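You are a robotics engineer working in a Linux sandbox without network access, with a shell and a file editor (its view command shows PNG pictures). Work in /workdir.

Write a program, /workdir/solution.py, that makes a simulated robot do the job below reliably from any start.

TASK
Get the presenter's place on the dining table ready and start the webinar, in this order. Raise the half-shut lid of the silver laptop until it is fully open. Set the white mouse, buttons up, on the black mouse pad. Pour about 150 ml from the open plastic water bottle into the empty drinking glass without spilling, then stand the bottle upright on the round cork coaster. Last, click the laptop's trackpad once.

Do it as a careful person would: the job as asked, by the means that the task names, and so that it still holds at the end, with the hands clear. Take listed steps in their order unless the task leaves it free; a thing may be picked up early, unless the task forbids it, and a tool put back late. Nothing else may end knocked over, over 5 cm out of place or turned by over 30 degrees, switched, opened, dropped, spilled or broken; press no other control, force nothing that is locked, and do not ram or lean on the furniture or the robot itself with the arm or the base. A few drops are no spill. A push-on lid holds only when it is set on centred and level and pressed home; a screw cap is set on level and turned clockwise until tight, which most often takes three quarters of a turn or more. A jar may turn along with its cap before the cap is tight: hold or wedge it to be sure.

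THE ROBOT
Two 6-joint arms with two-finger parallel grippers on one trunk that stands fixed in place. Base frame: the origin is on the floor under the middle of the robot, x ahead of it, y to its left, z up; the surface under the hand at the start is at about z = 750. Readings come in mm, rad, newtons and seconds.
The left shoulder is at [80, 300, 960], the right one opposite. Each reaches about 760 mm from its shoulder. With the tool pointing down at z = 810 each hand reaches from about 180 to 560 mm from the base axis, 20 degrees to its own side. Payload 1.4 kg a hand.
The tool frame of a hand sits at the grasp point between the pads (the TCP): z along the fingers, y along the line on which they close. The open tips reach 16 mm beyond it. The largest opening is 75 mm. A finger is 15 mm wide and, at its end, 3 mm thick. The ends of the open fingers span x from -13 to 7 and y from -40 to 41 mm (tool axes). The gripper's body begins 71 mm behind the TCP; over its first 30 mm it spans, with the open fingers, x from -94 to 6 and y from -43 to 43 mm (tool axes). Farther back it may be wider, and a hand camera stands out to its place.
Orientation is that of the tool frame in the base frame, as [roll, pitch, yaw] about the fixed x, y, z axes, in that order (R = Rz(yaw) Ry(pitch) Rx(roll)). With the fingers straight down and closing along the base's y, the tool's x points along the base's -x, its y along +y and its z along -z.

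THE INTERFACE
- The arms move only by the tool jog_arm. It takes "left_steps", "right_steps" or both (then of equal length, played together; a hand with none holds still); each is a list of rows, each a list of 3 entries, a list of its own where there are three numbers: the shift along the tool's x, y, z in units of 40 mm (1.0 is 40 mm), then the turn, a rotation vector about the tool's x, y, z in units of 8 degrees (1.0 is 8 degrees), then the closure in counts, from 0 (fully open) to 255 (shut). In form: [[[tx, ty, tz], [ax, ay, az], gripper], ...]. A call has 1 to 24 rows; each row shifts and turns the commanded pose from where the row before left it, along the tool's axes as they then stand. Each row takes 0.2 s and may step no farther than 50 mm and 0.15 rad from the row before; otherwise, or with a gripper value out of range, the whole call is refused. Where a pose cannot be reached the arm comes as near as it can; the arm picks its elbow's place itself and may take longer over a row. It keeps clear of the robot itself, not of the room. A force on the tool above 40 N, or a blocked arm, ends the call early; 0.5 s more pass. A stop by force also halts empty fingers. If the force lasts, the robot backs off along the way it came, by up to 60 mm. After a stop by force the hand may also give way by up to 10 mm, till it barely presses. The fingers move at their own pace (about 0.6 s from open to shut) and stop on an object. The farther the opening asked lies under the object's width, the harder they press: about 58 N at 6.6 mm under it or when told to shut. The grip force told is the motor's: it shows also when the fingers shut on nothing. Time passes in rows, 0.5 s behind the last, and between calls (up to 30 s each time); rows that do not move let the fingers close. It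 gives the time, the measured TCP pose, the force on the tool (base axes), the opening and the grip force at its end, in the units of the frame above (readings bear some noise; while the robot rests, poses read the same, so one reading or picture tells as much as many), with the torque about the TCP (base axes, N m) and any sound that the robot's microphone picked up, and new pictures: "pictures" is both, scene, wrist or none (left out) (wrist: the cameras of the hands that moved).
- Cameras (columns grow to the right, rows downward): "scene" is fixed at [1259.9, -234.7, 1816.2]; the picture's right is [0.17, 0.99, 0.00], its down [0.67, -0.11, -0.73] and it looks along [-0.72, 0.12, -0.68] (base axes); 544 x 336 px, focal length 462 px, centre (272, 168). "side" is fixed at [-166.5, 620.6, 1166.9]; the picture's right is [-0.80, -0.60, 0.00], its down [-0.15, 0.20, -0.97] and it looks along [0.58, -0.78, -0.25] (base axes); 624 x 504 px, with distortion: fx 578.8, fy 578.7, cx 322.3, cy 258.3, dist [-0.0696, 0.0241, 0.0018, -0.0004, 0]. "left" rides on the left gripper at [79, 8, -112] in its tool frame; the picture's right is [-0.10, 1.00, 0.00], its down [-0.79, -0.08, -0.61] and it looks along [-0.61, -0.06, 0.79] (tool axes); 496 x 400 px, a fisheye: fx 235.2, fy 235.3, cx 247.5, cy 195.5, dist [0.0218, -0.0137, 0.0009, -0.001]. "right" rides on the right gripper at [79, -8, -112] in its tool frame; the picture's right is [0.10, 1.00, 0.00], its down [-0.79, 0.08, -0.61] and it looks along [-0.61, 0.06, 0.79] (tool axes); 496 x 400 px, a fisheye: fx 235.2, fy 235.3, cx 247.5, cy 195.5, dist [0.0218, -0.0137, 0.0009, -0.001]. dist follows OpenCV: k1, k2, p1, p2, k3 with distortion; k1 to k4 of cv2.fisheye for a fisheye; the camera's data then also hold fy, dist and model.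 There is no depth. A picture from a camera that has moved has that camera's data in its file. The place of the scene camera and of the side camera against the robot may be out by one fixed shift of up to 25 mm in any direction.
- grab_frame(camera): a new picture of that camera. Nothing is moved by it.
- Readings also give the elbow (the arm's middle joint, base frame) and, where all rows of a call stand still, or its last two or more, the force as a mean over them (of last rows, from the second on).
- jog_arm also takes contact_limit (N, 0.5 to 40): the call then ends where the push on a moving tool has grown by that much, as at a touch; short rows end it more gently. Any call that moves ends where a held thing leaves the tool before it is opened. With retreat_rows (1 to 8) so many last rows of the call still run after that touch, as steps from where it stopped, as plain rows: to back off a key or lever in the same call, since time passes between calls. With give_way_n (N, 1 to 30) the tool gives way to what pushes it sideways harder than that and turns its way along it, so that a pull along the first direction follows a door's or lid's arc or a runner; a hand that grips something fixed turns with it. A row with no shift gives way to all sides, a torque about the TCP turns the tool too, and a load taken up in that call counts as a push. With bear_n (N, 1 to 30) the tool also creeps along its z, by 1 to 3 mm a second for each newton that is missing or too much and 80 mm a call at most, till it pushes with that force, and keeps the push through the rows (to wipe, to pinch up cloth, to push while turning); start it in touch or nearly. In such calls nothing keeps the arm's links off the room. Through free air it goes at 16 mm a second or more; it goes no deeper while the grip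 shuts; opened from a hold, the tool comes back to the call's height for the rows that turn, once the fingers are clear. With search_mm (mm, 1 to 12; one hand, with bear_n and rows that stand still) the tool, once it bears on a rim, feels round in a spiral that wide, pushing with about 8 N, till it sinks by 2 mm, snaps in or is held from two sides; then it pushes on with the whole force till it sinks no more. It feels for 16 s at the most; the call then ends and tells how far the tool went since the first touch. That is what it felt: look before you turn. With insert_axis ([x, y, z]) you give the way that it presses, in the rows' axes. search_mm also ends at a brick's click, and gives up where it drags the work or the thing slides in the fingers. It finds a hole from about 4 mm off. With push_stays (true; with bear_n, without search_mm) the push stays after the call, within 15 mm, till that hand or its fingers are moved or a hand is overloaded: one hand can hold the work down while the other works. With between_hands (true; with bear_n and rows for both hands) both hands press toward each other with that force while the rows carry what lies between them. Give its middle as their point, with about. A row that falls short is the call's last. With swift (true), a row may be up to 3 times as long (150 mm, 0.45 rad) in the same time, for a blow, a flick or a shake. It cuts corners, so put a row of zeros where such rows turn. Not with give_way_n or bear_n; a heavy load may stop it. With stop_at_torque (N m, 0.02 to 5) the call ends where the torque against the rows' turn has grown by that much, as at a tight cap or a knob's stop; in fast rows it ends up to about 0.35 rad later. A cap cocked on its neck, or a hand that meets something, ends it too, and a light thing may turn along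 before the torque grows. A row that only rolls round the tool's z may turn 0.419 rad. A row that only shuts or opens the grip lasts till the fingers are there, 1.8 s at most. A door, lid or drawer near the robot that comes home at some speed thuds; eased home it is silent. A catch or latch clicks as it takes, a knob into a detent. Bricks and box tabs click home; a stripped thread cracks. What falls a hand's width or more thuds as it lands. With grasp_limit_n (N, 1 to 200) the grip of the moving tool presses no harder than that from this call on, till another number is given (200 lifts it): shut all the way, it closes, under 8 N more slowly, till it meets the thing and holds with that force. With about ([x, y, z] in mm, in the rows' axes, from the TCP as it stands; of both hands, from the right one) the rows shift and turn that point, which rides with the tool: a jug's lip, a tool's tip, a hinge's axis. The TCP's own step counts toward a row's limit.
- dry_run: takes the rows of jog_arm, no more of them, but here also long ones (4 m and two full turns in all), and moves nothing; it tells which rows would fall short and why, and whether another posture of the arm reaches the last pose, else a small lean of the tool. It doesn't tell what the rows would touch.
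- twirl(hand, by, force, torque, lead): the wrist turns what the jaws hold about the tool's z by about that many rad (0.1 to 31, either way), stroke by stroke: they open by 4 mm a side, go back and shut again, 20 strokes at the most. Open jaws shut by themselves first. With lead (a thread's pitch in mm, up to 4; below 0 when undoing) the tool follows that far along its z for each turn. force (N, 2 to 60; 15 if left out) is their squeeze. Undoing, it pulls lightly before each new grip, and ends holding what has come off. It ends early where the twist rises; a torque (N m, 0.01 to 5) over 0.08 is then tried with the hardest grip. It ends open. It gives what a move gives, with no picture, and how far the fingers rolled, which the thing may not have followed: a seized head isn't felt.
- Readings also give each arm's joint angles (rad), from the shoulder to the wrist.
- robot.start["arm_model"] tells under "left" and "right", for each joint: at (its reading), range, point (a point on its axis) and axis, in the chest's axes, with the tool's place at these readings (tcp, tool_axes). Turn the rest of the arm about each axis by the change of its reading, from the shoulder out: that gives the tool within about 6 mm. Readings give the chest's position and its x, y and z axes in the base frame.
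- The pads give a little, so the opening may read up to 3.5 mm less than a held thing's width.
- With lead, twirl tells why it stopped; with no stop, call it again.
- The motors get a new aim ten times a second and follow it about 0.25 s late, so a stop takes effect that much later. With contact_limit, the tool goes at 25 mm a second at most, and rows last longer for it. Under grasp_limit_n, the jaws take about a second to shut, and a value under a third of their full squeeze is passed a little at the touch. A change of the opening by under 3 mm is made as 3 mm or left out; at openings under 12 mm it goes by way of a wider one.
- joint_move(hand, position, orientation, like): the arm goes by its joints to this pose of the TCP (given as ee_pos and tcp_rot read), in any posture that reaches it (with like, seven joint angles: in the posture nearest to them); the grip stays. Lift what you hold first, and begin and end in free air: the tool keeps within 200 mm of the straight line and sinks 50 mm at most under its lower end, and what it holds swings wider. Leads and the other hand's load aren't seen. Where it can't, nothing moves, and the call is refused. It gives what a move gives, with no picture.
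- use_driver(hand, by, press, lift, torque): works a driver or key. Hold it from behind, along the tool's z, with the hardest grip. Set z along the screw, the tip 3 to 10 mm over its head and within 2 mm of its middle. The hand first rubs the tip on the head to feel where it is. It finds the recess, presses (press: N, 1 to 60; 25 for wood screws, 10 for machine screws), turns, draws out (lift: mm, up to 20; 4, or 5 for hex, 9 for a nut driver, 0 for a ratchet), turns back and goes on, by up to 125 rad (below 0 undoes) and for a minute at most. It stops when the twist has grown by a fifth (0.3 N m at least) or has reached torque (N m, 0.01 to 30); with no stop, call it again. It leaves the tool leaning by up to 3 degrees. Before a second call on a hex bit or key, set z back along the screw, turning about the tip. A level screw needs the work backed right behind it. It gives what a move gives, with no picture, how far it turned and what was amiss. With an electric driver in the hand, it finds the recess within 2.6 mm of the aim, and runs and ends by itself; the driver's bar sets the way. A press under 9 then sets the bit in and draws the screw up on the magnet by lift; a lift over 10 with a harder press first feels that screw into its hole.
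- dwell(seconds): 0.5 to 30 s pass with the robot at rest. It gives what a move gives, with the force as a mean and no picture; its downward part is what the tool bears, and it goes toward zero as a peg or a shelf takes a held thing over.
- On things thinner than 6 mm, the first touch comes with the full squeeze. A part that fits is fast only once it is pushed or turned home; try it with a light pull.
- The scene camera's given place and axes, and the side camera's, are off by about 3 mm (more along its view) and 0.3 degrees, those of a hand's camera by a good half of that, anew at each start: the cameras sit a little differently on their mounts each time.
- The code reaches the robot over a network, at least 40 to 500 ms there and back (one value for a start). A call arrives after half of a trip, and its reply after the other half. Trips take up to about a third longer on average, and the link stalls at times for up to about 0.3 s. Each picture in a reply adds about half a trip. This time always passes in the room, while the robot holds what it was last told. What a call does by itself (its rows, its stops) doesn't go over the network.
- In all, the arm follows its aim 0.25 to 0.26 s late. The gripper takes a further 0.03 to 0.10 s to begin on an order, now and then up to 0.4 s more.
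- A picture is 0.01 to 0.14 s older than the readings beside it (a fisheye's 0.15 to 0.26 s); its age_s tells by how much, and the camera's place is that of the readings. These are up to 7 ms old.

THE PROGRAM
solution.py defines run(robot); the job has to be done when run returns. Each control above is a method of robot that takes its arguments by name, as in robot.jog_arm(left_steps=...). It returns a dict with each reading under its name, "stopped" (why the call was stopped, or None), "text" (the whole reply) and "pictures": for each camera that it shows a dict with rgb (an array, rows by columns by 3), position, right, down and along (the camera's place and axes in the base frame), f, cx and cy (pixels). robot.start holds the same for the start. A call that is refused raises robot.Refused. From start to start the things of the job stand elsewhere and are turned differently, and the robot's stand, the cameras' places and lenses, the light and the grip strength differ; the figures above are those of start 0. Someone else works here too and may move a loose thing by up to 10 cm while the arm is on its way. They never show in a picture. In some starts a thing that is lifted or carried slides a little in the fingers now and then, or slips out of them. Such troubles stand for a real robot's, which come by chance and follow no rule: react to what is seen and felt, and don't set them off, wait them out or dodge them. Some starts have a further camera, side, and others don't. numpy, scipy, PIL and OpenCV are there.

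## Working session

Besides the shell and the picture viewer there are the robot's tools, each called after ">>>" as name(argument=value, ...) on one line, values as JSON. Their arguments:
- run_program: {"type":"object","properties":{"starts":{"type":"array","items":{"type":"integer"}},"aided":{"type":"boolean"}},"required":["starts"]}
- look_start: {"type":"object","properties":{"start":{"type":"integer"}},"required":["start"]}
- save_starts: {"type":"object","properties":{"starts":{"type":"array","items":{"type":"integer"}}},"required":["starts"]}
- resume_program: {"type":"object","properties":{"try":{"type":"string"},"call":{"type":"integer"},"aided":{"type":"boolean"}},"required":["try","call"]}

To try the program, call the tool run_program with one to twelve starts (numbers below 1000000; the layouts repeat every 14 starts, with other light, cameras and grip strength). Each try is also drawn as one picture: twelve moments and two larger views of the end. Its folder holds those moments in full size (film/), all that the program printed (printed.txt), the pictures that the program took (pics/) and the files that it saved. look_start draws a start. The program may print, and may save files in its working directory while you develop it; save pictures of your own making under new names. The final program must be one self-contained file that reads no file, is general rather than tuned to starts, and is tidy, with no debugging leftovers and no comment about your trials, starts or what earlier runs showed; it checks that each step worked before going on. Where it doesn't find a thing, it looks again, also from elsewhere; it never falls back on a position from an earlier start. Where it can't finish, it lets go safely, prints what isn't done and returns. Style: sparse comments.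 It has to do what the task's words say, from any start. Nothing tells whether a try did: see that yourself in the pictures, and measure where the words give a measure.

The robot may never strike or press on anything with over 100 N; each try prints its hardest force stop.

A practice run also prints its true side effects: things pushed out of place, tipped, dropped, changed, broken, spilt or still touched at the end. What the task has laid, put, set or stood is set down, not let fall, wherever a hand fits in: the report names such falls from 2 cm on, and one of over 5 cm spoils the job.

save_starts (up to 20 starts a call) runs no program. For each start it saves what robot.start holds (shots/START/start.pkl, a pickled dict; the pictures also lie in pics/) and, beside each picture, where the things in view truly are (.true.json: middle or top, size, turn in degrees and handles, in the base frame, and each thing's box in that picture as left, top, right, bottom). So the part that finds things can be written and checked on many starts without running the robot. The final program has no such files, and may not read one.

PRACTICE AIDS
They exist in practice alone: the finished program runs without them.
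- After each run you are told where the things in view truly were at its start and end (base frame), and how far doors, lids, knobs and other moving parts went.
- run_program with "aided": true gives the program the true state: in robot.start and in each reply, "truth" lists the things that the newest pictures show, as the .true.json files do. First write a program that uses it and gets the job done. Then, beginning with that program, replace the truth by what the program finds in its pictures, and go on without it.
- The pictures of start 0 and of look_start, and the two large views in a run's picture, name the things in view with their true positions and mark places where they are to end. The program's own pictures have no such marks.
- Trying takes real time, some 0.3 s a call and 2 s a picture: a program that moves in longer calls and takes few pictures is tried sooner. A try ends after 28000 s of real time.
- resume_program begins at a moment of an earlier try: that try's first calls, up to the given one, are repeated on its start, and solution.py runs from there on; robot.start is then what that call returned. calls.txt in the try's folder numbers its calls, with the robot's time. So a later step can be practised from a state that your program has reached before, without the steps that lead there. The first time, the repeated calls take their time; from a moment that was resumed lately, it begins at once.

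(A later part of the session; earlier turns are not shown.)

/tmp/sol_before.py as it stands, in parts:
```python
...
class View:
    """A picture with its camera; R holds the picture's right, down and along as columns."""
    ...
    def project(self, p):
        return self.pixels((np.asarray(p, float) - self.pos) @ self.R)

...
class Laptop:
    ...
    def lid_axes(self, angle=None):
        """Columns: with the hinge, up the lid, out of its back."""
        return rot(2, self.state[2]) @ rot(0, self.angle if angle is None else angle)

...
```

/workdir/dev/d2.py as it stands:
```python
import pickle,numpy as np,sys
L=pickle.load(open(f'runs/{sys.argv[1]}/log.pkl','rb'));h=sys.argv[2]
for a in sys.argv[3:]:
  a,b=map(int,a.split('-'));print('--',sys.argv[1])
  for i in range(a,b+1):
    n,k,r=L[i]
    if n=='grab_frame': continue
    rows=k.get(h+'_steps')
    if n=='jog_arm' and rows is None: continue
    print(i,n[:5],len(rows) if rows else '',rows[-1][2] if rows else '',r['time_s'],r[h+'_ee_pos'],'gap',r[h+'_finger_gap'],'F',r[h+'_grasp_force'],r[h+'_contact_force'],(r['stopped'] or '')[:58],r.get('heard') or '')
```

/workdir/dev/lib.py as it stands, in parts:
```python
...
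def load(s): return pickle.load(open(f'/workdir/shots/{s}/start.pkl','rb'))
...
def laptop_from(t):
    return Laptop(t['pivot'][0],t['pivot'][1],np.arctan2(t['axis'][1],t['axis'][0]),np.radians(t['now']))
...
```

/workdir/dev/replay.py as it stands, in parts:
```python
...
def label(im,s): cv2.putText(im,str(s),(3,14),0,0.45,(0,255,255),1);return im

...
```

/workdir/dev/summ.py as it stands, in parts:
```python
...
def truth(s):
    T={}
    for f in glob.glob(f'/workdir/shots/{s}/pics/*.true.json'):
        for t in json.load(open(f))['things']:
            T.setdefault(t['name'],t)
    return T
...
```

View /workdir/view/a.png

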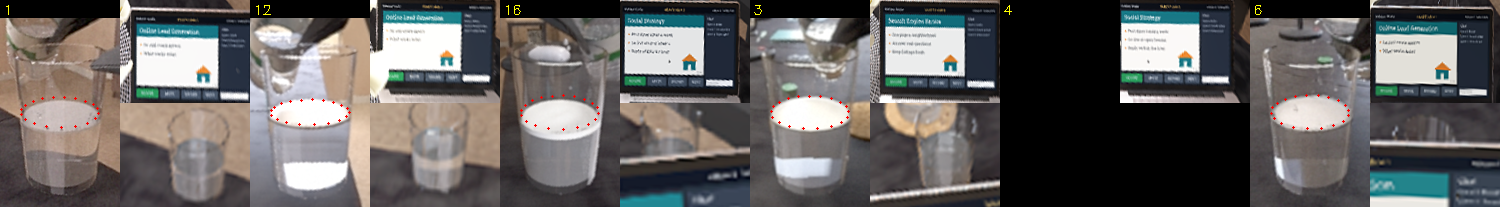

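```bash
cd /workdir; cat dev/slides.py; echo ----; cat dev/wheel.py; echo ----; cat dev/scr2.py; for s in 1 12 16 3 6; do grep -n "INJECT mouse\|HEARD\|take ('.*mouse\|set_down\|move_mouse" runs/042_start$s/trace.txt | cut -c1-110; echo; done; ls runs/042_start1
```

```text
exec(open('/workdir/dev/replay.py').read())
ims=[]
for run in sys.argv[1:]:
    log=pickle.load(open(f'/workdir/runs/{run}/log.pkl','rb'));L=None
    for n,(name,k,r) in enumerate(log):
        t=tr(r).get('laptop lid')
        if t: L=laptop_from(t)
        p=r.get('pictures',{}).get('left')
        if p and L:
            v=View(p,'left',np.zeros(6));u,w=np.meshgrid(np.arange(200.,-130,-1.3),np.arange(260.,10,-1.3))
            ims.append(label(cv2.remap(bgr(v),v.project(L.hinge+np.stack([u,w,0*u],-1)@L.lid_axes().T).astype(np.float32),None,cv2.INTER_CUBIC),f'{run[:3]} {n}'))
cv2.imwrite('view/b.png',mont(ims,6,1))
----
def wheel_contrast(views, mouse):
    """How clearly a dark wheel shows on the mouse's far and near end."""
    u, w = np.meshgrid(np.arange(18.0, 42), np.arange(-12.0, 13), indexing="ij")
    found = np.zeros(2)
    for view, (k, end) in itertools.product(views, enumerate((1, -1))):
        top = mouse[:3] + np.stack([end * u, w, 29 - 0.27 * u], -1) @ rot(2, mouse[3]).T
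        if view.sample(view.free, top, True).all():
            grey = np.log(ndimage.uniform_filter1d(view.sample(view.grey, top), 9, 0) + 5)
            found[k] = max(found[k], (np.minimum(grey[:, :-10], grey[:, 10:]) - grey[:, 5:-5]).max())
    return found


----
# the screen as seen by a hand camera just before the click and the last picture that shows it
exec(open('/workdir/dev/gauge.py').read().split('if __name__')[0])
ims=[]
for run in sorted(os.path.basename(p) for a in sys.argv[1:] for p in glob.glob('runs/'+a)):
    log=pickle.load(open(f'runs/{run}/log.pkl','rb'));L=laptop_from(truth(int(run.split('start')[1])%14)['laptop lid'])
    a,b=np.meshgrid(np.linspace(-1,1,170)*200,np.linspace(270,-10,120));ax=L.lid_axes(np.radians(107));P=L.hinge-a[...,None]*ax[:,0]+b[...,None]*ax[:,1]
    best=[]
    for i in range(70,len(log)):
        for cam,p in (log[i][2].get('pictures') or {}).items():
            v=View(p,cam if cam in SIDE else None);d=v.pos-P[60,85];c=-unit(d)@ax[:,2]
            vis=(v.sample(v.free,P[::10,::10],True)>0).mean()
            if c>0.12 and vis>0.6: best.append((c*vis*v.f[0]/np.linalg.norm(d),i,cam,v))
    late=[x for x in best if x[1]>len(log)-45] or best
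    if not late: ims.append(label(np.zeros((120,170,3),np.uint8),run));continue
    _,i,cam,v=max(late,key=lambda x:x[0])
    ims.append(label(cv2.remap(bgr(v),v.project(P).astype(np.float32),None,cv2.INTER_CUBIC),f'{run[:3]}_{run[9:]} {cam[0]}{i}/{len(log)}'))
n=min(len(ims),7)
while len(ims)%n: ims.append(0*ims[0])
cv2.imwrite('view/a.png',np.vstack([np.hstack(ims[k:k+n]) for k in range(0,len(ims),n)]))
15:97 take ('right', 'mouse') gap 56.6 weigh 0.28 z 784 [766.0, 796.0] [0s]
18:98 move_mouse !! Again stopped in row 11 (right hand): the held thing left the tool; the commanded pose 
25:138 take ('left', 'mouse') gap 56.9 weigh 0.38 z 783 [764.0, 801.0] [0s]
26:138 INJECT mouse 1
28:139 move_mouse !! Again the mouse has slipped 
35:176 take ('left', 'mouse') gap 56.6 weigh 0.36 z 785 [771.0, 800.0] [0s]
39:193 set_down [369.1 147.1 754.    6. ] [0s]
41:197 move_mouse END t=277.9 [10s]
146:494 set_down [ 751.8 -231.9  756. ] [0s]
154:527 HEARD click

16:98 take ('left', 'mouse') gap 55.9 weigh 0.28 z 789 [770.0, 800.0] [0s]
17:98 INJECT mouse 1
19:99 move_mouse !! Again the mouse has slipped 
27:144 take ('left', 'mouse') gap 56.1 weigh 0.19 z 784 [766.0, 796.0] [0s]
33:170 set_down [363.9 183.2 754.    3.1] [0s]
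35:174 move_mouse END t=229.8 [15s]
132:451 set_down [ 558.5 -315.8  756. ] [0s]
140:486 HEARD click

16:97 take ('left', 'mouse') gap 56.6 weigh 0.17 z 785 [768.0, 797.0] [0s]
18:102 INJECT mouse 1
20:103 move_mouse !! Again the mouse has slipped 
27:142 take ('left', 'mouse') gap 55.4 weigh 0.17 z 788 [771.0, 806.0] [0s]
32:161 set_down [268.  235.  754.    5.8] [0s]
34:165 move_mouse END t=230.1 [18s]
127:434 set_down [ 346.4 -338.   756. ] [0s]
135:461 HEARD click

15:92 take ('left', 'mouse') gap 56.6 weigh 0.28 z 785 [768.0, 797.0] [0s]
16:92 INJECT mouse 1
18:93 move_mouse !! Again the mouse has slipped 
25:133 take ('left', 'mouse') gap 56.6 weigh 0.34 z 784 [767.0, 796.0] [0s]
31:159 set_down [316.  182.1 754.    3.4] [0s]
33:163 move_mouse END t=242.2 [16s]
132:450 set_down [ 410.7 -329.   756. ] [0s]
140:482 HEARD click

15:94 take ('left', 'mouse') gap 56.8 weigh 0.36 z 785 [766.0, 797.0] [0s]
16:94 INJECT mouse 1
17:95 HEARD click, click, click
19:95 move_mouse !! Again the mouse has slipped 
20:96 HEARD click, click, click
27:136 take ('left', 'mouse') gap 56.8 weigh 0.35 z 783 [767.0, 796.0] [0s]
33:162 set_down [312.9 131.9 754.    3.4] [0s]
35:166 move_mouse END t=274.8 [16s]
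118:407 set_down [ 307.7 -367.2  756. ] [0s]
126:442 HEARD click

calls.txt
film
film.png
log.pkl
notes.pkl
pics
printed.txt
solution.py
trace.txt
```

```bash
cd /workdir; export OMP_NUM_THREADS=1; cat > dev/scr3.py <<'EOF'
exec(open('/workdir/dev/gauge.py').read().split('if __name__')[0])
rows=[]
for run in sys.argv[1:]:
    log=pickle.load(open(f'runs/{run}/log.pkl','rb'));L=laptop_from(truth(int(run.split('start')[1])%14)['laptop lid'])
    a,b=np.meshgrid(np.linspace(-1,1,125)*185,np.linspace(250,0,90));ax=L.lid_axes(np.radians(107));P=L.hinge-a[...,None]*ax[:,0]+b[...,None]*ax[:,1]
    ims=[]
    for i in range(60,len(log)):
        p=(log[i][2].get('pictures') or {}).get('scene')
        if p is not None and (i<200 or i>len(log)-30):
            v=View(p);ims.append(label(cv2.remap(bgr(v),v.project(P).astype(np.float32),None,cv2.INTER_CUBIC),f'{run[9:]}:{i}'))
    ims=[ims[k] for k in np.unique(np.linspace(0,len(ims)-1,24).astype(int))]
    while len(ims)%12: ims.append(0*ims[0])
    rows+=[np.hstack(ims[k:k+12]) for k in range(0,len(ims),12)]
cv2.imwrite('view/a.png',np.vstack(rows))
EOF
python3 dev/scr3.py 042_start12 042_start16 042_start1 042_start3; python3 dev/d2.py 042_start12 left 97-103;  python3 dev/d2.py 042_start16 left 96-107
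```

```text
-- 042_start12
97 jog_a 10 255 140.5 [346.4, -32.0, 791.2] gap 55.9 F 16.9 [0.9, 0.5, -3.5]  
98 jog_a 5 255 142.1 [345.6, -30.1, 794.4] gap 55.9 F 16.9 [1.5, -1.5, -2.5]  
99 jog_a 9 255 146.0 [317.7, 49.8, 792.0] gap 38.9 F 0.2 [3.8, -3.6, -1.5]  
100 jog_a 3 16 147.5 [317.7, 49.9, 791.9] gap 70.4 F 0.1 [1.8, -3.0, -0.6]  
101 jog_a 8 16 149.7 [315.7, 52.5, 875.1] gap 70.4 F 0.1 [-0.7, -0.9, -1.8]  
102 jog_a 3 0 151.2 [315.8, 52.0, 875.9] gap 75.0 F 0.0 [-0.7, 1.0, -2.8]  
103 jog_a 12 0 154.4 [262.2, 316.2, 1052.3] gap 75.0 F 0.0 [-0.1, -0.8, -2.5]  
-- 042_start16
96 jog_a 3 255 134.2 [239.8, 16.9, 772.5] gap 56.6 F 16.9 [2.1, -1.5, 1.1]  
97 jog_a 10 255 136.8 [238.0, 19.1, 791.9] gap 56.6 F 16.9 [0.0, 0.2, -3.1]  
98 jog_a 9 255 146.6 [227.3, 110.7, 797.9] gap 56.6 F 16.4 [2.5, -1.4, -2.0]  
103 jog_a 8 255 150.8 [231.7, 192.0, 819.1] gap 39.4 F 0.1 [3.0, -1.5, 1.1]  
104 jog_a 3 16 152.2 [231.9, 192.3, 819.1] gap 70.4 F 0.1 [0.4, -0.3, 0.3]  
105 jog_a 8 16 154.4 [233.8, 191.2, 905.3] gap 70.4 F 0.0 [-0.2, -1.4, -1.4]  
106 jog_a 3 0 155.8 [233.3, 191.7, 906.1] gap 74.6 F 0.1 [0.3, 0.3, -2.3]  
107 jog_a 12 0 158.8 [265.9, 317.7, 1047.4] gap 74.6 F 0.1 [-0.2, -2.8, -2.6]  
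```

View /workdir/view/a.png

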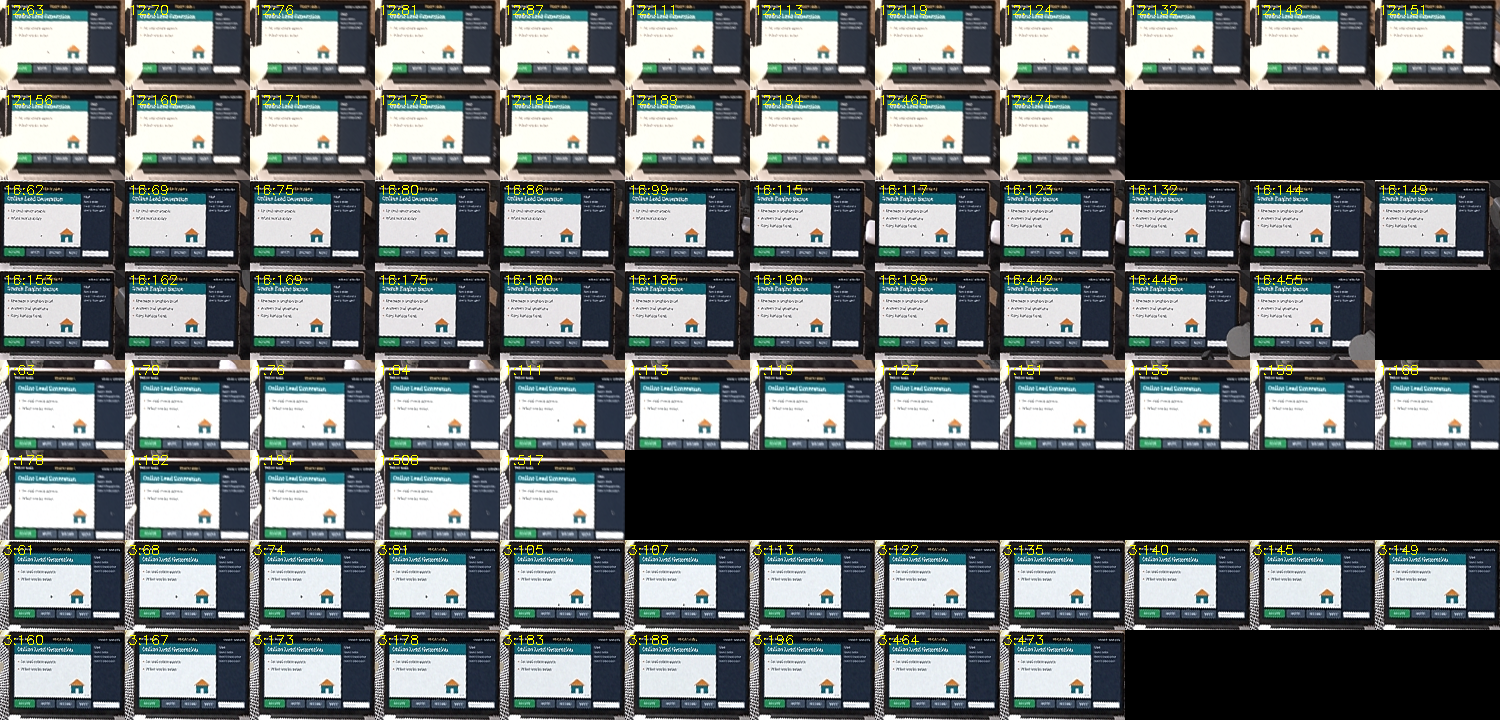

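```bash
cd /workdir; cat src/kin.py src/cam.py src/calib.py src/shapes.py
```

```text
TABLE = 750.0
SIDE = {"left": -1.0, "right": 1.0}
R_ZERO = np.array([[0.0, 0, 1], [0, 1, 0], [-1, 0, 0]])
WRIST_TO_TCP = np.array([44.0, 0.0, 166.3])
UPPER, FORE, FORE_UP, WRIST = 264.0, 245.0, 60.0, 74.0
Q_LO = np.array([-2.5, -1.535, 0.035, -1.535, -1.535, -2.059])
Q_HI = np.array([2.5, 2.059, 3.054, 1.535, 1.535, 2.059])
UP = np.array([0.0, 0.0, 1.0])


def unit(v):
    v = np.asarray(v, float)
    return v / np.maximum(np.linalg.norm(v, axis=-1, keepdims=True), 1e-9)


def rot(axis, angle):
    a = np.asarray(angle, float)
    i, j = (axis + 1) % 3, (axis + 2) % 3
    m = np.zeros(a.shape + (3, 3))
    m[..., axis, axis] = 1
    m[..., i, i] = m[..., j, j] = np.cos(a)
    m[..., j, i] = np.sin(a)
    m[..., i, j] = -np.sin(a)
    return m


def expm(v):
    return Rotation.from_rotvec(v).as_matrix()


def logm(m):
    return Rotation.from_matrix(m).as_rotvec()


def arm_base(hand):
    return np.array([60.0, -300.0 * SIDE[hand], 960.0])


def from_reading(hand, j):
    s = SIDE[hand]
    return np.array([s * j[0], j[1], j[3], j[4], -s * (j[5] - np.pi / 2), s * j[6]])


def to_reading(hand, q):
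    s = SIDE[hand]
    return [s * q[0], q[1], 0.0, q[2], q[3], np.pi / 2 - s * q[4], s * q[5]]


def chain(hand, q):
    """Shoulder, elbow, wrist pitch joint, wrist centre, TCP and the tool's axes."""
    q = np.asarray(q, float)
    yaw = rot(2, q[..., 0])
    r2 = yaw @ rot(1, q[..., 1])
    r3 = r2 @ rot(1, q[..., 2] - np.pi / 2)
    r4 = r3 @ rot(1, q[..., 3])
    R = r4 @ rot(2, q[..., 4]) @ rot(0, q[..., 5]) @ R_ZERO
    shoulder = arm_base(hand) + 20 * yaw[..., 0]
    elbow = shoulder + UPPER * r2[..., 2]
    pitch = elbow + FORE * r3[..., 0] + FORE_UP * r3[..., 2]
    wrist = pitch + WRIST * r4[..., 0]
    return shoulder, elbow, pitch, wrist, wrist + R @ WRIST_TO_TCP, R


def fk(hand, q):
    return chain(hand, q)[4:]


def ik(hand, p, R):
    """Joint angles, and the least distance to a joint limit (below 0: out of reach)."""
    w = p - R @ WRIST_TO_TCP - arm_base(hand)
    a = np.arctan2(w[..., 1], w[..., 0])
    m = rot(2, -a) @ R @ R_ZERO.T
    b = np.arcsin(np.clip(m[..., 1, 0], -1, 1))
    th = np.arctan2(-m[..., 2, 0], m[..., 0, 0])
    c = np.arctan2(-m[..., 1, 2], m[..., 1, 1])
    x = np.hypot(w[..., 0], w[..., 1]) - 20 - WRIST * np.cos(th)
    z = w[..., 2] + WRIST * np.sin(th)
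    fore, d = np.hypot(FORE, FORE_UP), np.maximum(np.hypot(x, z), 1e-6)
    inner = np.arccos(np.clip((UPPER ** 2 + fore ** 2 - d ** 2) / (2 * UPPER * fore), -1, 1))
    lift = np.arccos(np.clip((UPPER ** 2 + d ** 2 - fore ** 2) / (2 * UPPER * d), -1, 1))
    q2 = np.arctan2(x, z) - lift
    q3 = np.pi - inner + np.arctan2(FORE_UP, FORE)
    q = np.stack([a, q2, q3, th - q2 - q3 + np.pi / 2, b, c], -1)
    margin = np.minimum(q - Q_LO, Q_HI - q).min(-1)
    return q, np.minimum(margin, (UPPER + fore - 4 - d) / 60)


def tool_axes(yaw, pitch, roll=0.0):
    """Fingers heading along yaw, pitch below the level, then rolled about themselves."""
    return rot(2, yaw) @ rot(1, pitch) @ rot(0, roll) @ R_ZERO


def joint_axes(hand, q):
    shoulder, elbow, pitch, wrist, _, R = chain(hand, q)
    level = rot(2, q[0])[:, 1]
    return (np.array([UP, level, level, level, np.cross(unit(wrist - pitch), level), R[:, 2]]),
            np.array([arm_base(hand), shoulder, elbow, pitch, wrist, wrist]))


def gravity_torque(hand, q, load):
    shoulder, elbow, pitch, wrist, tcp, R = chain(hand, q)
    axes, points = joint_axes(hand, q)
    masses = [((shoulder + elbow) / 2, 1.47, 1), ((elbow + pitch) / 2, 0.98, 2), ((pitch + wrist) / 2, 0.46, 3),
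              (wrist + 10 * R[:, 2], 0.35, 4), (wrist + R @ [8, 0, 70], 0.6, 5), (tcp, load, 5)]
    torque = np.zeros(6)
    for place, kg, last in masses:
        arm = place - points[:last + 1]
        torque[:last + 1] += (axes[:last + 1, 1] * arm[:, 0] - axes[:last + 1, 0] * arm[:, 1]) * kg * 9.81e-3
    return torque
GRIPPER_OUTLINE = {
    "left": [(184, 160), (198, 180), (198, 288), (247, 288), (247, 264), (309, 258), (299, 150), (313, 148),
             (388, 220), (406, 258), (366, 332), (325, 372), (325, 400), (188, 400), (188, 370), (140, 325), (98, 264)],
    "right": [(180, 150), (196, 150), (186, 260), (248, 266), (248, 292), (293, 292), (295, 180), (306, 162), (318, 166),
              (398, 267), (352, 335), (308, 372), (308, 400), (173, 400), (173, 372), (125, 332), (86, 266), (104, 222)]}


class View:
    """A picture with its camera; R holds the picture's right, down and along as columns."""

    def __init__(self, pic, hand=None, q=None, load=0.0, gap=75.0):
        self.rgb = np.asarray(pic["rgb"])
        self.h, self.w = self.rgb.shape[:2]
        self.pos = np.array(pic["position"], float)
        u, _, vt = np.linalg.svd(np.array([pic["right"], pic["down"], pic["along"]], float).T)
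        self.R = u @ vt
        self.f = np.array([pic["f"], pic.get("fy", pic["f"])], float)
        self.c = np.array([pic["cx"], pic["cy"]], float)
        self.fisheye = pic.get("model") == "fisheye"
        self.k = np.zeros(5)
        if pic.get("dist") is not None:
            self.k[:len(pic["dist"])] = pic["dist"]
        if not self.k.any():
            self.c -= 0.5
        self.hand, self.q, self.load = hand, q, load
        self.told = self.pos, self.R
        self.slack, self.edges = np.zeros(6), {}
        self.grey = self.rgb.astype(np.float32).mean(-1)
        self.free = np.ones((self.h, self.w), np.uint8)
        if hand:
            self.free[:] = 0
            cv2.circle(self.free, (int(self.c[0]), int(self.c[1])), int(1.095 * self.f[0]), 1, -1)
            outline = np.array(GRIPPER_OUTLINE[hand])
            cv2.fillPoly(self.free, [cv2.convexHull(outline) if gap < 59 else outline], 0)

    def _bend(self, t):
        k, s = self.k, t * t
        return t * (1 + s * (k[0] + s * (k[1] + s * (k[2] + s * k[3]))))

    def _distort(self, xy):
        k, x, y = self.k, xy[..., 0], xy[..., 1]
        s = np.minimum(x * x + y * y, 2.0)
        g = 1 + s * (k[0] + s * (k[1] + s * k[4]))
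        return np.stack([x * g + 2 * k[2] * x * y + k[3] * (s + 2 * x * x),
                         y * g + k[2] * (s + 2 * y * y) + 2 * k[3] * x * y], -1)

    def pixels(self, d):
        if self.fisheye:
            r = np.maximum(np.hypot(d[..., 0], d[..., 1]), 1e-9)
            t = np.minimum(np.arctan2(r, d[..., 2]), 1.6)
            return d[..., :2] * (self._bend(t) / r)[..., None] * self.f + self.c
        return self._distort(d[..., :2] / np.maximum(d[..., 2:], 1e-3)) * self.f + self.c

    def project(self, p):
        return self.pixels((np.asarray(p, float) - self.pos) @ self.R)

    def bearings(self, uv):
        xy = (np.asarray(uv, float) - self.c) / self.f
        if self.fisheye:
            r = np.maximum(np.linalg.norm(xy, axis=-1), 1e-9)
            t = r.copy()
            for _ in range(6):
                t = t + r - self._bend(t)
            return np.concatenate([xy * (np.sin(t) / r)[..., None], np.cos(t)[..., None]], -1)
        g = xy.copy()
        for _ in range(6):
            g = g + xy - self._distort(g)
        return unit(np.concatenate([g, np.ones_like(g[..., :1])], -1))

    def rays(self, uv):
        return self.bearings(uv) @ self.R.T

    def on_level(self, uv, z):
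        d = self.rays(uv)
        return self.pos + d * ((z - self.pos[2]) / np.minimum(d[..., 2], -1e-6))[..., None]

    def sample(self, image, p, nearest=False):
        """The image's values at the world points p; 0 outside of it."""
        uv = self.project(p).astype(np.float32)
        return lookup(image, uv, nearest)


def lookup(image, uv, nearest=False):
    flat = uv.reshape(-1, 2).astype(np.float32)
    grid = np.concatenate([flat, np.zeros((-len(flat) % 256, 2), np.float32)]).reshape(-1, 256, 2)
    out = cv2.remap(image, grid, None, cv2.INTER_NEAREST if nearest else cv2.INTER_LINEAR)
    return out.reshape((-1,) + image.shape[2:])[:len(flat)].reshape(uv.shape[:-1] + image.shape[2:])
CELL, PATCH = 2.0, 18
GRID = np.stack(np.meshgrid(np.arange(100, 940, CELL), np.arange(-620, 520, CELL), TABLE, indexing="ij"), -1)[:, :, 0]
JOINT_SLACK = np.radians([0.15, 0.08, 0.1, 0.2, 0.25, 0.3])


class ArmError:
    """How far an arm lies from its readings: joint offsets, joint give, shift at home, camera shift and turn."""

    USUAL = np.r_[np.zeros(6), np.radians([0, 0.08, 0.1, 0.7, 0.5, 0.5]), np.zeros(9)]
    SPREAD = np.r_[np.radians([1.2, 1.2, 1.8, 3, 2, 4, 0.01, 0.05, 0.08, 0.4, 0.5, 0.5]), 2, 2, 2, 1.3, 1.3, 1.3, np.radians([0.25] * 3)]

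    def __init__(self, hand, home, x):
        self.hand, self.home, self.x = hand, home, x

    def bend(self, q, load):
        return self.x[:6] + self.x[6:12] * gravity_torque(self.hand, q, load)

    def shift(self):
        return self.x[12:15] + fk(self.hand, self.home)[0] - fk(self.hand, self.home + self.x[:6])[0]

    def pose(self, q, load, slack=0.0):
        p, R = fk(self.hand, q + self.bend(q, load) + slack)
        return p + self.shift(), R

    def place(self, view):
        """Puts a hand camera where the model has it; gives the change of its pose by the model and by its joints."""
        p0, R0 = fk(self.hand, view.q)
        p, R = view.tool = self.pose(view.q, view.load, view.slack)
        view.pos = p + R @ (R0.T @ (view.told[0] - p0) + self.x[15:18])
        view.R = R @ expm(self.x[18:]) @ R0.T @ view.told[1]
        axes, points = joint_axes(self.hand, view.q)
        by_joint = np.vstack([np.cross(axes, view.pos - points).T, axes.T])
        by_model = np.hstack([by_joint, by_joint * gravity_torque(self.hand, view.q, view.load), np.zeros((6, 9))])
        axes, points = joint_axes(self.hand, self.home)
        by_model[:3, :6] -= np.cross(axes, fk(self.hand, self.home)[0] - points).T
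        by_model[:3, 12:15], by_model[:3, 15:18], by_model[3:, 18:] = np.eye(3), R, R
        return by_model, by_joint


def table_texture(view):
    """The table's grain seen from above, where it shows, and how coarsely (mm a pixel)."""
    d = GRID - view.pos
    coarse = (d ** 2).sum(-1) / np.abs(d[..., 2]) / view.f[0]
    uv = view.project(GRID)
    grey = lookup(cv2.GaussianBlur(view.grey, (0, 0), 0.7), uv)
    seen = (lookup(view.free, uv, True) > 0) & (coarse < 5)
    if seen.sum() < 500:
        return grey * 0, grey * 0, coarse
    dark = (view.grey < 1.9 * np.percentile(grey[seen], 35) + 5) & (view.free > 0)
    ok = (seen & (lookup(cv2.erode(dark.astype(np.uint8), np.ones((5, 5), np.uint8)), uv, True) > 0)).astype(np.float32)
    log = np.log(grey + 8) * ok
    fine, broad = (cv2.GaussianBlur(log, (0, 0), s) / (cv2.GaussianBlur(ok, (0, 0), s) + 1e-3) for s in (1, 7))
    band = (fine - broad) * ok
    return np.clip(band / (1.5 * np.median(np.abs(band[seen])) + 1e-3), -2, 2).astype(np.float32), ok, coarse


def patch_shift(reference, image, i, j, reach):
    i0, j0 = max(i - PATCH - reach, 0), max(j - PATCH - reach, 0)
    score = cv2.matchTemplate(image[i0:i + PATCH + reach + 1, j0:j + PATCH + reach + 1],
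                              reference[i - PATCH:i + PATCH + 1, j - PATCH:j + PATCH + 1], cv2.TM_CCOEFF_NORMED)
    _, best, _, (b, a) = cv2.minMaxLoc(score)
    if best < 0.55 or a in (0, score.shape[0] - 1) or b in (0, score.shape[1] - 1):
        return None
    di, dj = (0.5 * (s[0] - s[2]) / min(s[0] - 2 * s[1] + s[2], -1e-6) for s in (score[a - 1:a + 2, b], score[a, b - 1:b + 2]))
    return CELL * np.array([i0 + a + PATCH + di - i, j0 + b + PATCH + dj - j, 0])


class Calibration:
    """Finds the cameras' true places, and so the arms' errors, from the grain of the table top."""

    def __init__(self, homes):
        self.x = np.tile(ArmError.USUAL, 2)
        self.info = np.diag(np.tile(ArmError.SPREAD, 2) ** -2.0)
        self.arm = {hand: ArmError(hand, homes[hand], self.x[21 * k:21 * k + 21]) for k, hand in enumerate(SIDE)}
        self.grain = self.known = None

    def place(self, view):
        if view.hand:
            return self.arm[view.hand].place(view)
        view.pos, view.R = view.told[0] + view.slack[:3], expm(view.slack[3:]) @ view.told[1]
        return None, np.eye(6)

    def survey(self, views):
        """Makes the views agree on a map of the grain; that map is the frame of all places from then on."""
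        for view in views:
            self.place(view)
        usual = self.x.copy()
        for reach, scales in ((26, (30, 20, 10, 6, 4, 3)), (12, (8, 4, 2)), (5, (3, 2, 2)), (3, (2, 2))):
            self._adjust(views, self._match(views, reach, None), scales, usual, True)
        good = [table_texture(view) for view in views if view.matched >= 8]
        if not good:
            return False
        weight = np.array([ok / np.maximum(coarse, 1.5) for _, ok, coarse in good], np.float32)
        self.grain = (np.array([t[0] for t in good]) * weight).sum(0) / (weight.sum(0) + 0.1)
        self.known = (weight.sum(0) > 0.3).astype(np.float32)
        drift = np.zeros((3, 2, 21))
        drift[0, :, 12] = drift[1, :, 13] = 10
        drift[2, :, 0], drift[2, :, 12] = 0.01, (-3, 3)
        drift = drift.reshape(3, 42)
        self.info = np.linalg.inv(np.linalg.inv(self.info) + drift.T @ drift)
        self.info = self._adjust(views, self._match(views, 3, self.grain), (2, 2), usual, False)
        return True

    def register(self, view):
        self.place(view)
        before = self.x.copy()
        for reach, scales in ((7, (8, 4, 2)), (3, (2, 2))):
            info = self._adjust([view], self._match([view], reach, self.grain), scales, before, False)
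        if view.matched >= 8:
            self.info = info
        else:
            self.x[:], view.slack = before, np.zeros(6)
            self.place(view)

    def _match(self, views, reach, grain):
        textures = [table_texture(view) for view in views]
        box = (2 * PATCH + 1,) * 2
        cover = np.array([cv2.blur(ok if grain is None else ok * self.known, box) for _, ok, _ in textures])
        step = 22 if grain is None else 15
        found = []
        for n, (i, j) in enumerate(itertools.product(*(range(PATCH, size - PATCH, step) for size in GRID.shape[:2]))):
            seeing = np.nonzero(cover[:, i, j] > 0.7)[0]
            if len(seeing) < (2 if grain is None else 1):
                continue
            first = min(seeing, key=lambda k: max(textures[k][2][i, j], 1.5) / cover[k, i, j] ** 3)
            for k in seeing:
                shift = patch_shift(textures[first][0] if grain is None else grain, textures[k][0], i, j, reach)
                if shift is not None:
                    bearing = (GRID[i, j] + shift - views[k].pos) @ views[k].R
                    found.append(np.r_[n, k, 0.4 + 0.25 * textures[k][2][i, j], GRID[i, j, :2], bearing])
        return np.array(found).reshape(-1, 8)

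    def _adjust(self, views, found, scales, prior, loose):
        """Robust least squares on where matched patches land; loose patches have no known place."""
        _, spot = np.unique(found[:, 0], return_inverse=True)
        k, noise, bearing = found[:, 1].astype(int), found[:, 2], found[:, 5:]
        n, m = 42 + 6 * len(views), len(k)
        w = noise ** -2.0
        for scale in scales:
            chain_rule, info, pull = np.zeros((len(views), 6, n)), np.zeros((n, n)), np.zeros(n)
            info[:42, :42], pull[:42] = self.info, self.info @ (self.x - prior)
            for a, view in enumerate(views):
                s = slice(42 + 6 * a, 48 + 6 * a)
                by_model, chain_rule[a, :, s] = self.place(view)
                if view.hand:
                    first = 21 * list(SIDE).index(view.hand)
                    chain_rule[a, :, first:first + 21] = by_model
                stiff = (JOINT_SLACK if view.hand else np.array([15, 15, 15, 0.004, 0.004, 0.004])) ** -2.0
                info[s, s], pull[s] = np.diag(stiff), stiff * view.slack
                view.matched = 0
            if not m:
                break
            origin = np.array([v.pos for v in views])[k]
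            d = np.einsum("nij,nj->ni", np.array([v.R for v in views])[k], bearing)
            ray = d * ((TABLE - origin[:, 2]) / d[:, 2])[:, None]
            hit = (origin + ray)[:, :2]
            for _ in range(3):
                middle = np.stack([np.bincount(spot, w * c) / np.bincount(spot, w) for c in hit.T], -1)
                miss = hit - (middle[spot] if loose else found[:, 3:5])
                size = np.linalg.norm(miss, axis=1) / noise
                w = noise ** -2.0 / (1 + (size / scale) ** 2) ** 2
            slide = np.eye(3)[:2] - d[:, :2, None] * UP / d[:, 2, None, None]
            J = (np.concatenate([slide, np.cross(ray[:, None], slide)], -1) @ chain_rule[k]).reshape(2 * m, n)
            weight = np.repeat(w, 2)
            if loose:
                group = sparse.csr_matrix((weight, ((2 * spot[:, None] + [0, 1]).ravel(), np.arange(2 * m))))
                J = J - (group @ J / np.repeat(np.bincount(spot, w), 2)[:, None])[(2 * spot[:, None] + [0, 1]).ravel()]
            info += 0.4 * (J.T * weight) @ J
            step = -np.linalg.solve(info, pull + 0.4 * J.T @ (weight * miss.ravel()))
            self.x += step[:42]
            shared = np.bincount(spot, size < 2)[spot] > 1 if loose else True
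            for a, view in enumerate(views):
                view.slack = view.slack + step[42 + 6 * a:48 + 6 * a]
                view.matched = int(((k == a) & (size < 2) & shared).sum())
                self.place(view)
        return np.linalg.inv(np.linalg.inv(info)[:42, :42])
BOTTLE_Z = np.array([0, 6, 110, 125, 143, 188, 213.0])
BOTTLE_R = np.array([26, 31.5, 32, 31, 29, 12.5, 12.5])
BOTTLE_TOP, LIP_R = 213.0, 11.0
GLASS_TOP, GLASS_R, GLASS_FOOT_R, GLASS_FLOOR = 110.0, 35.0, 30.5, 9.0
COASTER_R, COASTER_TOP = 50.0, 6.0
PAD_HALF, PAD_TOP = np.array([128.0, 90.0]), 4.0
MOUSE_SIZE = np.array([102.0, 58.0, 27.0])
LAPTOP_WIDTH, LAPTOP_DEPTH, LAPTOP_TOP, HINGE_Z = 352.0, 238.0, 16.0, 13.0
LID_OPEN, TRACKPAD_AT = np.radians(105), 186.0
FORK_GAP, FORK_PLAY, MOUSE_GRIP_Z = 44.0, 0.1, 17.0
CAMERA_AT = np.array([79.0, 0.0, -112.0])
LEVELS = np.arange(GLASS_FLOOR, GLASS_TOP - 8, 0.5)


def inner_radius(z):
    return np.interp(z, [0, GLASS_TOP], [GLASS_FOOT_R, GLASS_R]) - 1.8


def millilitres(level):
    return np.pi * inner_radius((level + GLASS_FLOOR) / 2) ** 2 * (level - GLASS_FLOOR) / 1000


class Laptop:
    """Placed by the middle of its hinge; along runs with the hinge, front points to the user."""

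    def __init__(self, x, y, yaw, angle):
        self.state = np.array([x, y, yaw, angle])
        self.hinge, self.angle = np.array([x, y, TABLE + HINGE_Z]), angle
        self.along, self.front = rot(2, yaw).T[:2]

    def lid_axes(self, angle=None):
        """Columns: with the hinge, up the lid, out of its back."""
        return rot(2, self.state[2]) @ rot(0, self.angle if angle is None else angle)

    def front_corners(self):
        return [self.hinge + end * LAPTOP_WIDTH / 2 * self.along + LAPTOP_DEPTH * self.front for end in (-1, 1)]

    def base(self):
        half = np.array([LAPTOP_WIDTH, LAPTOP_DEPTH + 4, LAPTOP_TOP]) / 2
        return box(self.hinge + (half[1] - 4) * self.front + (half[2] - HINGE_Z) * UP, self.lid_axes(0), half)

    def lid(self, angle=None):
        axes = self.lid_axes(angle)
        return box(self.hinge + axes @ [0, LAPTOP_DEPTH / 2 - 5, 6], axes, [LAPTOP_WIDTH / 2, LAPTOP_DEPTH / 2 + 5, 4])


def cylinder(centre, radius, top, bottom=0.0):
    def distance(p):
        a = np.hypot(p[..., 0] - centre[0], p[..., 1] - centre[1]) - radius
        b = np.maximum(p[..., 2] - top, bottom - p[..., 2])
        return np.hypot(np.maximum(a, 0), np.maximum(b, 0)) + np.minimum(np.maximum(a, b), 0)
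    return distance


def box(centre, axes, half):
    def distance(p):
        d = np.abs((p - centre) @ axes) - half
        return np.linalg.norm(np.maximum(d, 0), axis=-1) + np.minimum(d.max(-1), 0)
    return distance


def balls(centres, radii):
    def distance(p):
        square = (p ** 2).sum(-1)[..., None] - 2 * p @ centres.T + (centres ** 2).sum(-1)
        return (np.sqrt(np.maximum(square, 0)) - radii).min(-1)
    return distance


def hand_balls(hand, gap):
    """Spheres (x, y, z, radius) that cover a gripper and its camera, in tool axes."""
    finger = [(3, 2, 12, 4), (-2, 3, -2, 8), (-4, 5, -20, 11), (-22, 4, -24, 9), (-6, 10, -40, 13), (-32, 7, -42, 12),
              (-7, 14, -58, 13), (-33, 12, -60, 14), (-60, 10, -62, 13), (-84, 8, -66, 13)]
    parts = [(x, s * (gap / 2 + y), z, r) for x, y, z, r in finger for s in (-1, 1)]
    parts += [(x, y, -80, 17) for x in (-9, -44, -79) for y in (-32, 0, 32)]
    parts += [(-44, 0, z, 33) for z in (-112, -142, -172)]
    parts += [(x, -8 * SIDE[hand], -125, 9) for x in (0, 22, 44)] + [(82, -8 * SIDE[hand], -119, 24)]
    return np.array(parts, float)


def bottle_grip(pitch, height, depth):
    """The bottle's foot and axis in tool axes, for fingers that dip by pitch, hold it at height and reach depth past its axis."""
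    axis = tool_axes(0, pitch).T @ UP
    return np.array([0, 0, -depth]) - height * axis, axis


def bottle_balls(grip):
    foot, axis = bottle_grip(*grip)
    side = unit(np.cross(axis, [0, 1, 0]))
    ring = [foot + 10 * axis + 22 * (np.cos(a) * side + np.sin(a) * np.cross(axis, side)) for a in np.arange(8) * np.pi / 4]
    stack = [(32, 32), (58, 33), (84, 33), (110, 33), (136, 32), (160, 26), (180, 18), (194, 17), (204, 14)]
    return np.array([np.r_[p, 10] for p in ring] + [np.r_[foot + h * axis, r] for h, r in stack])
```

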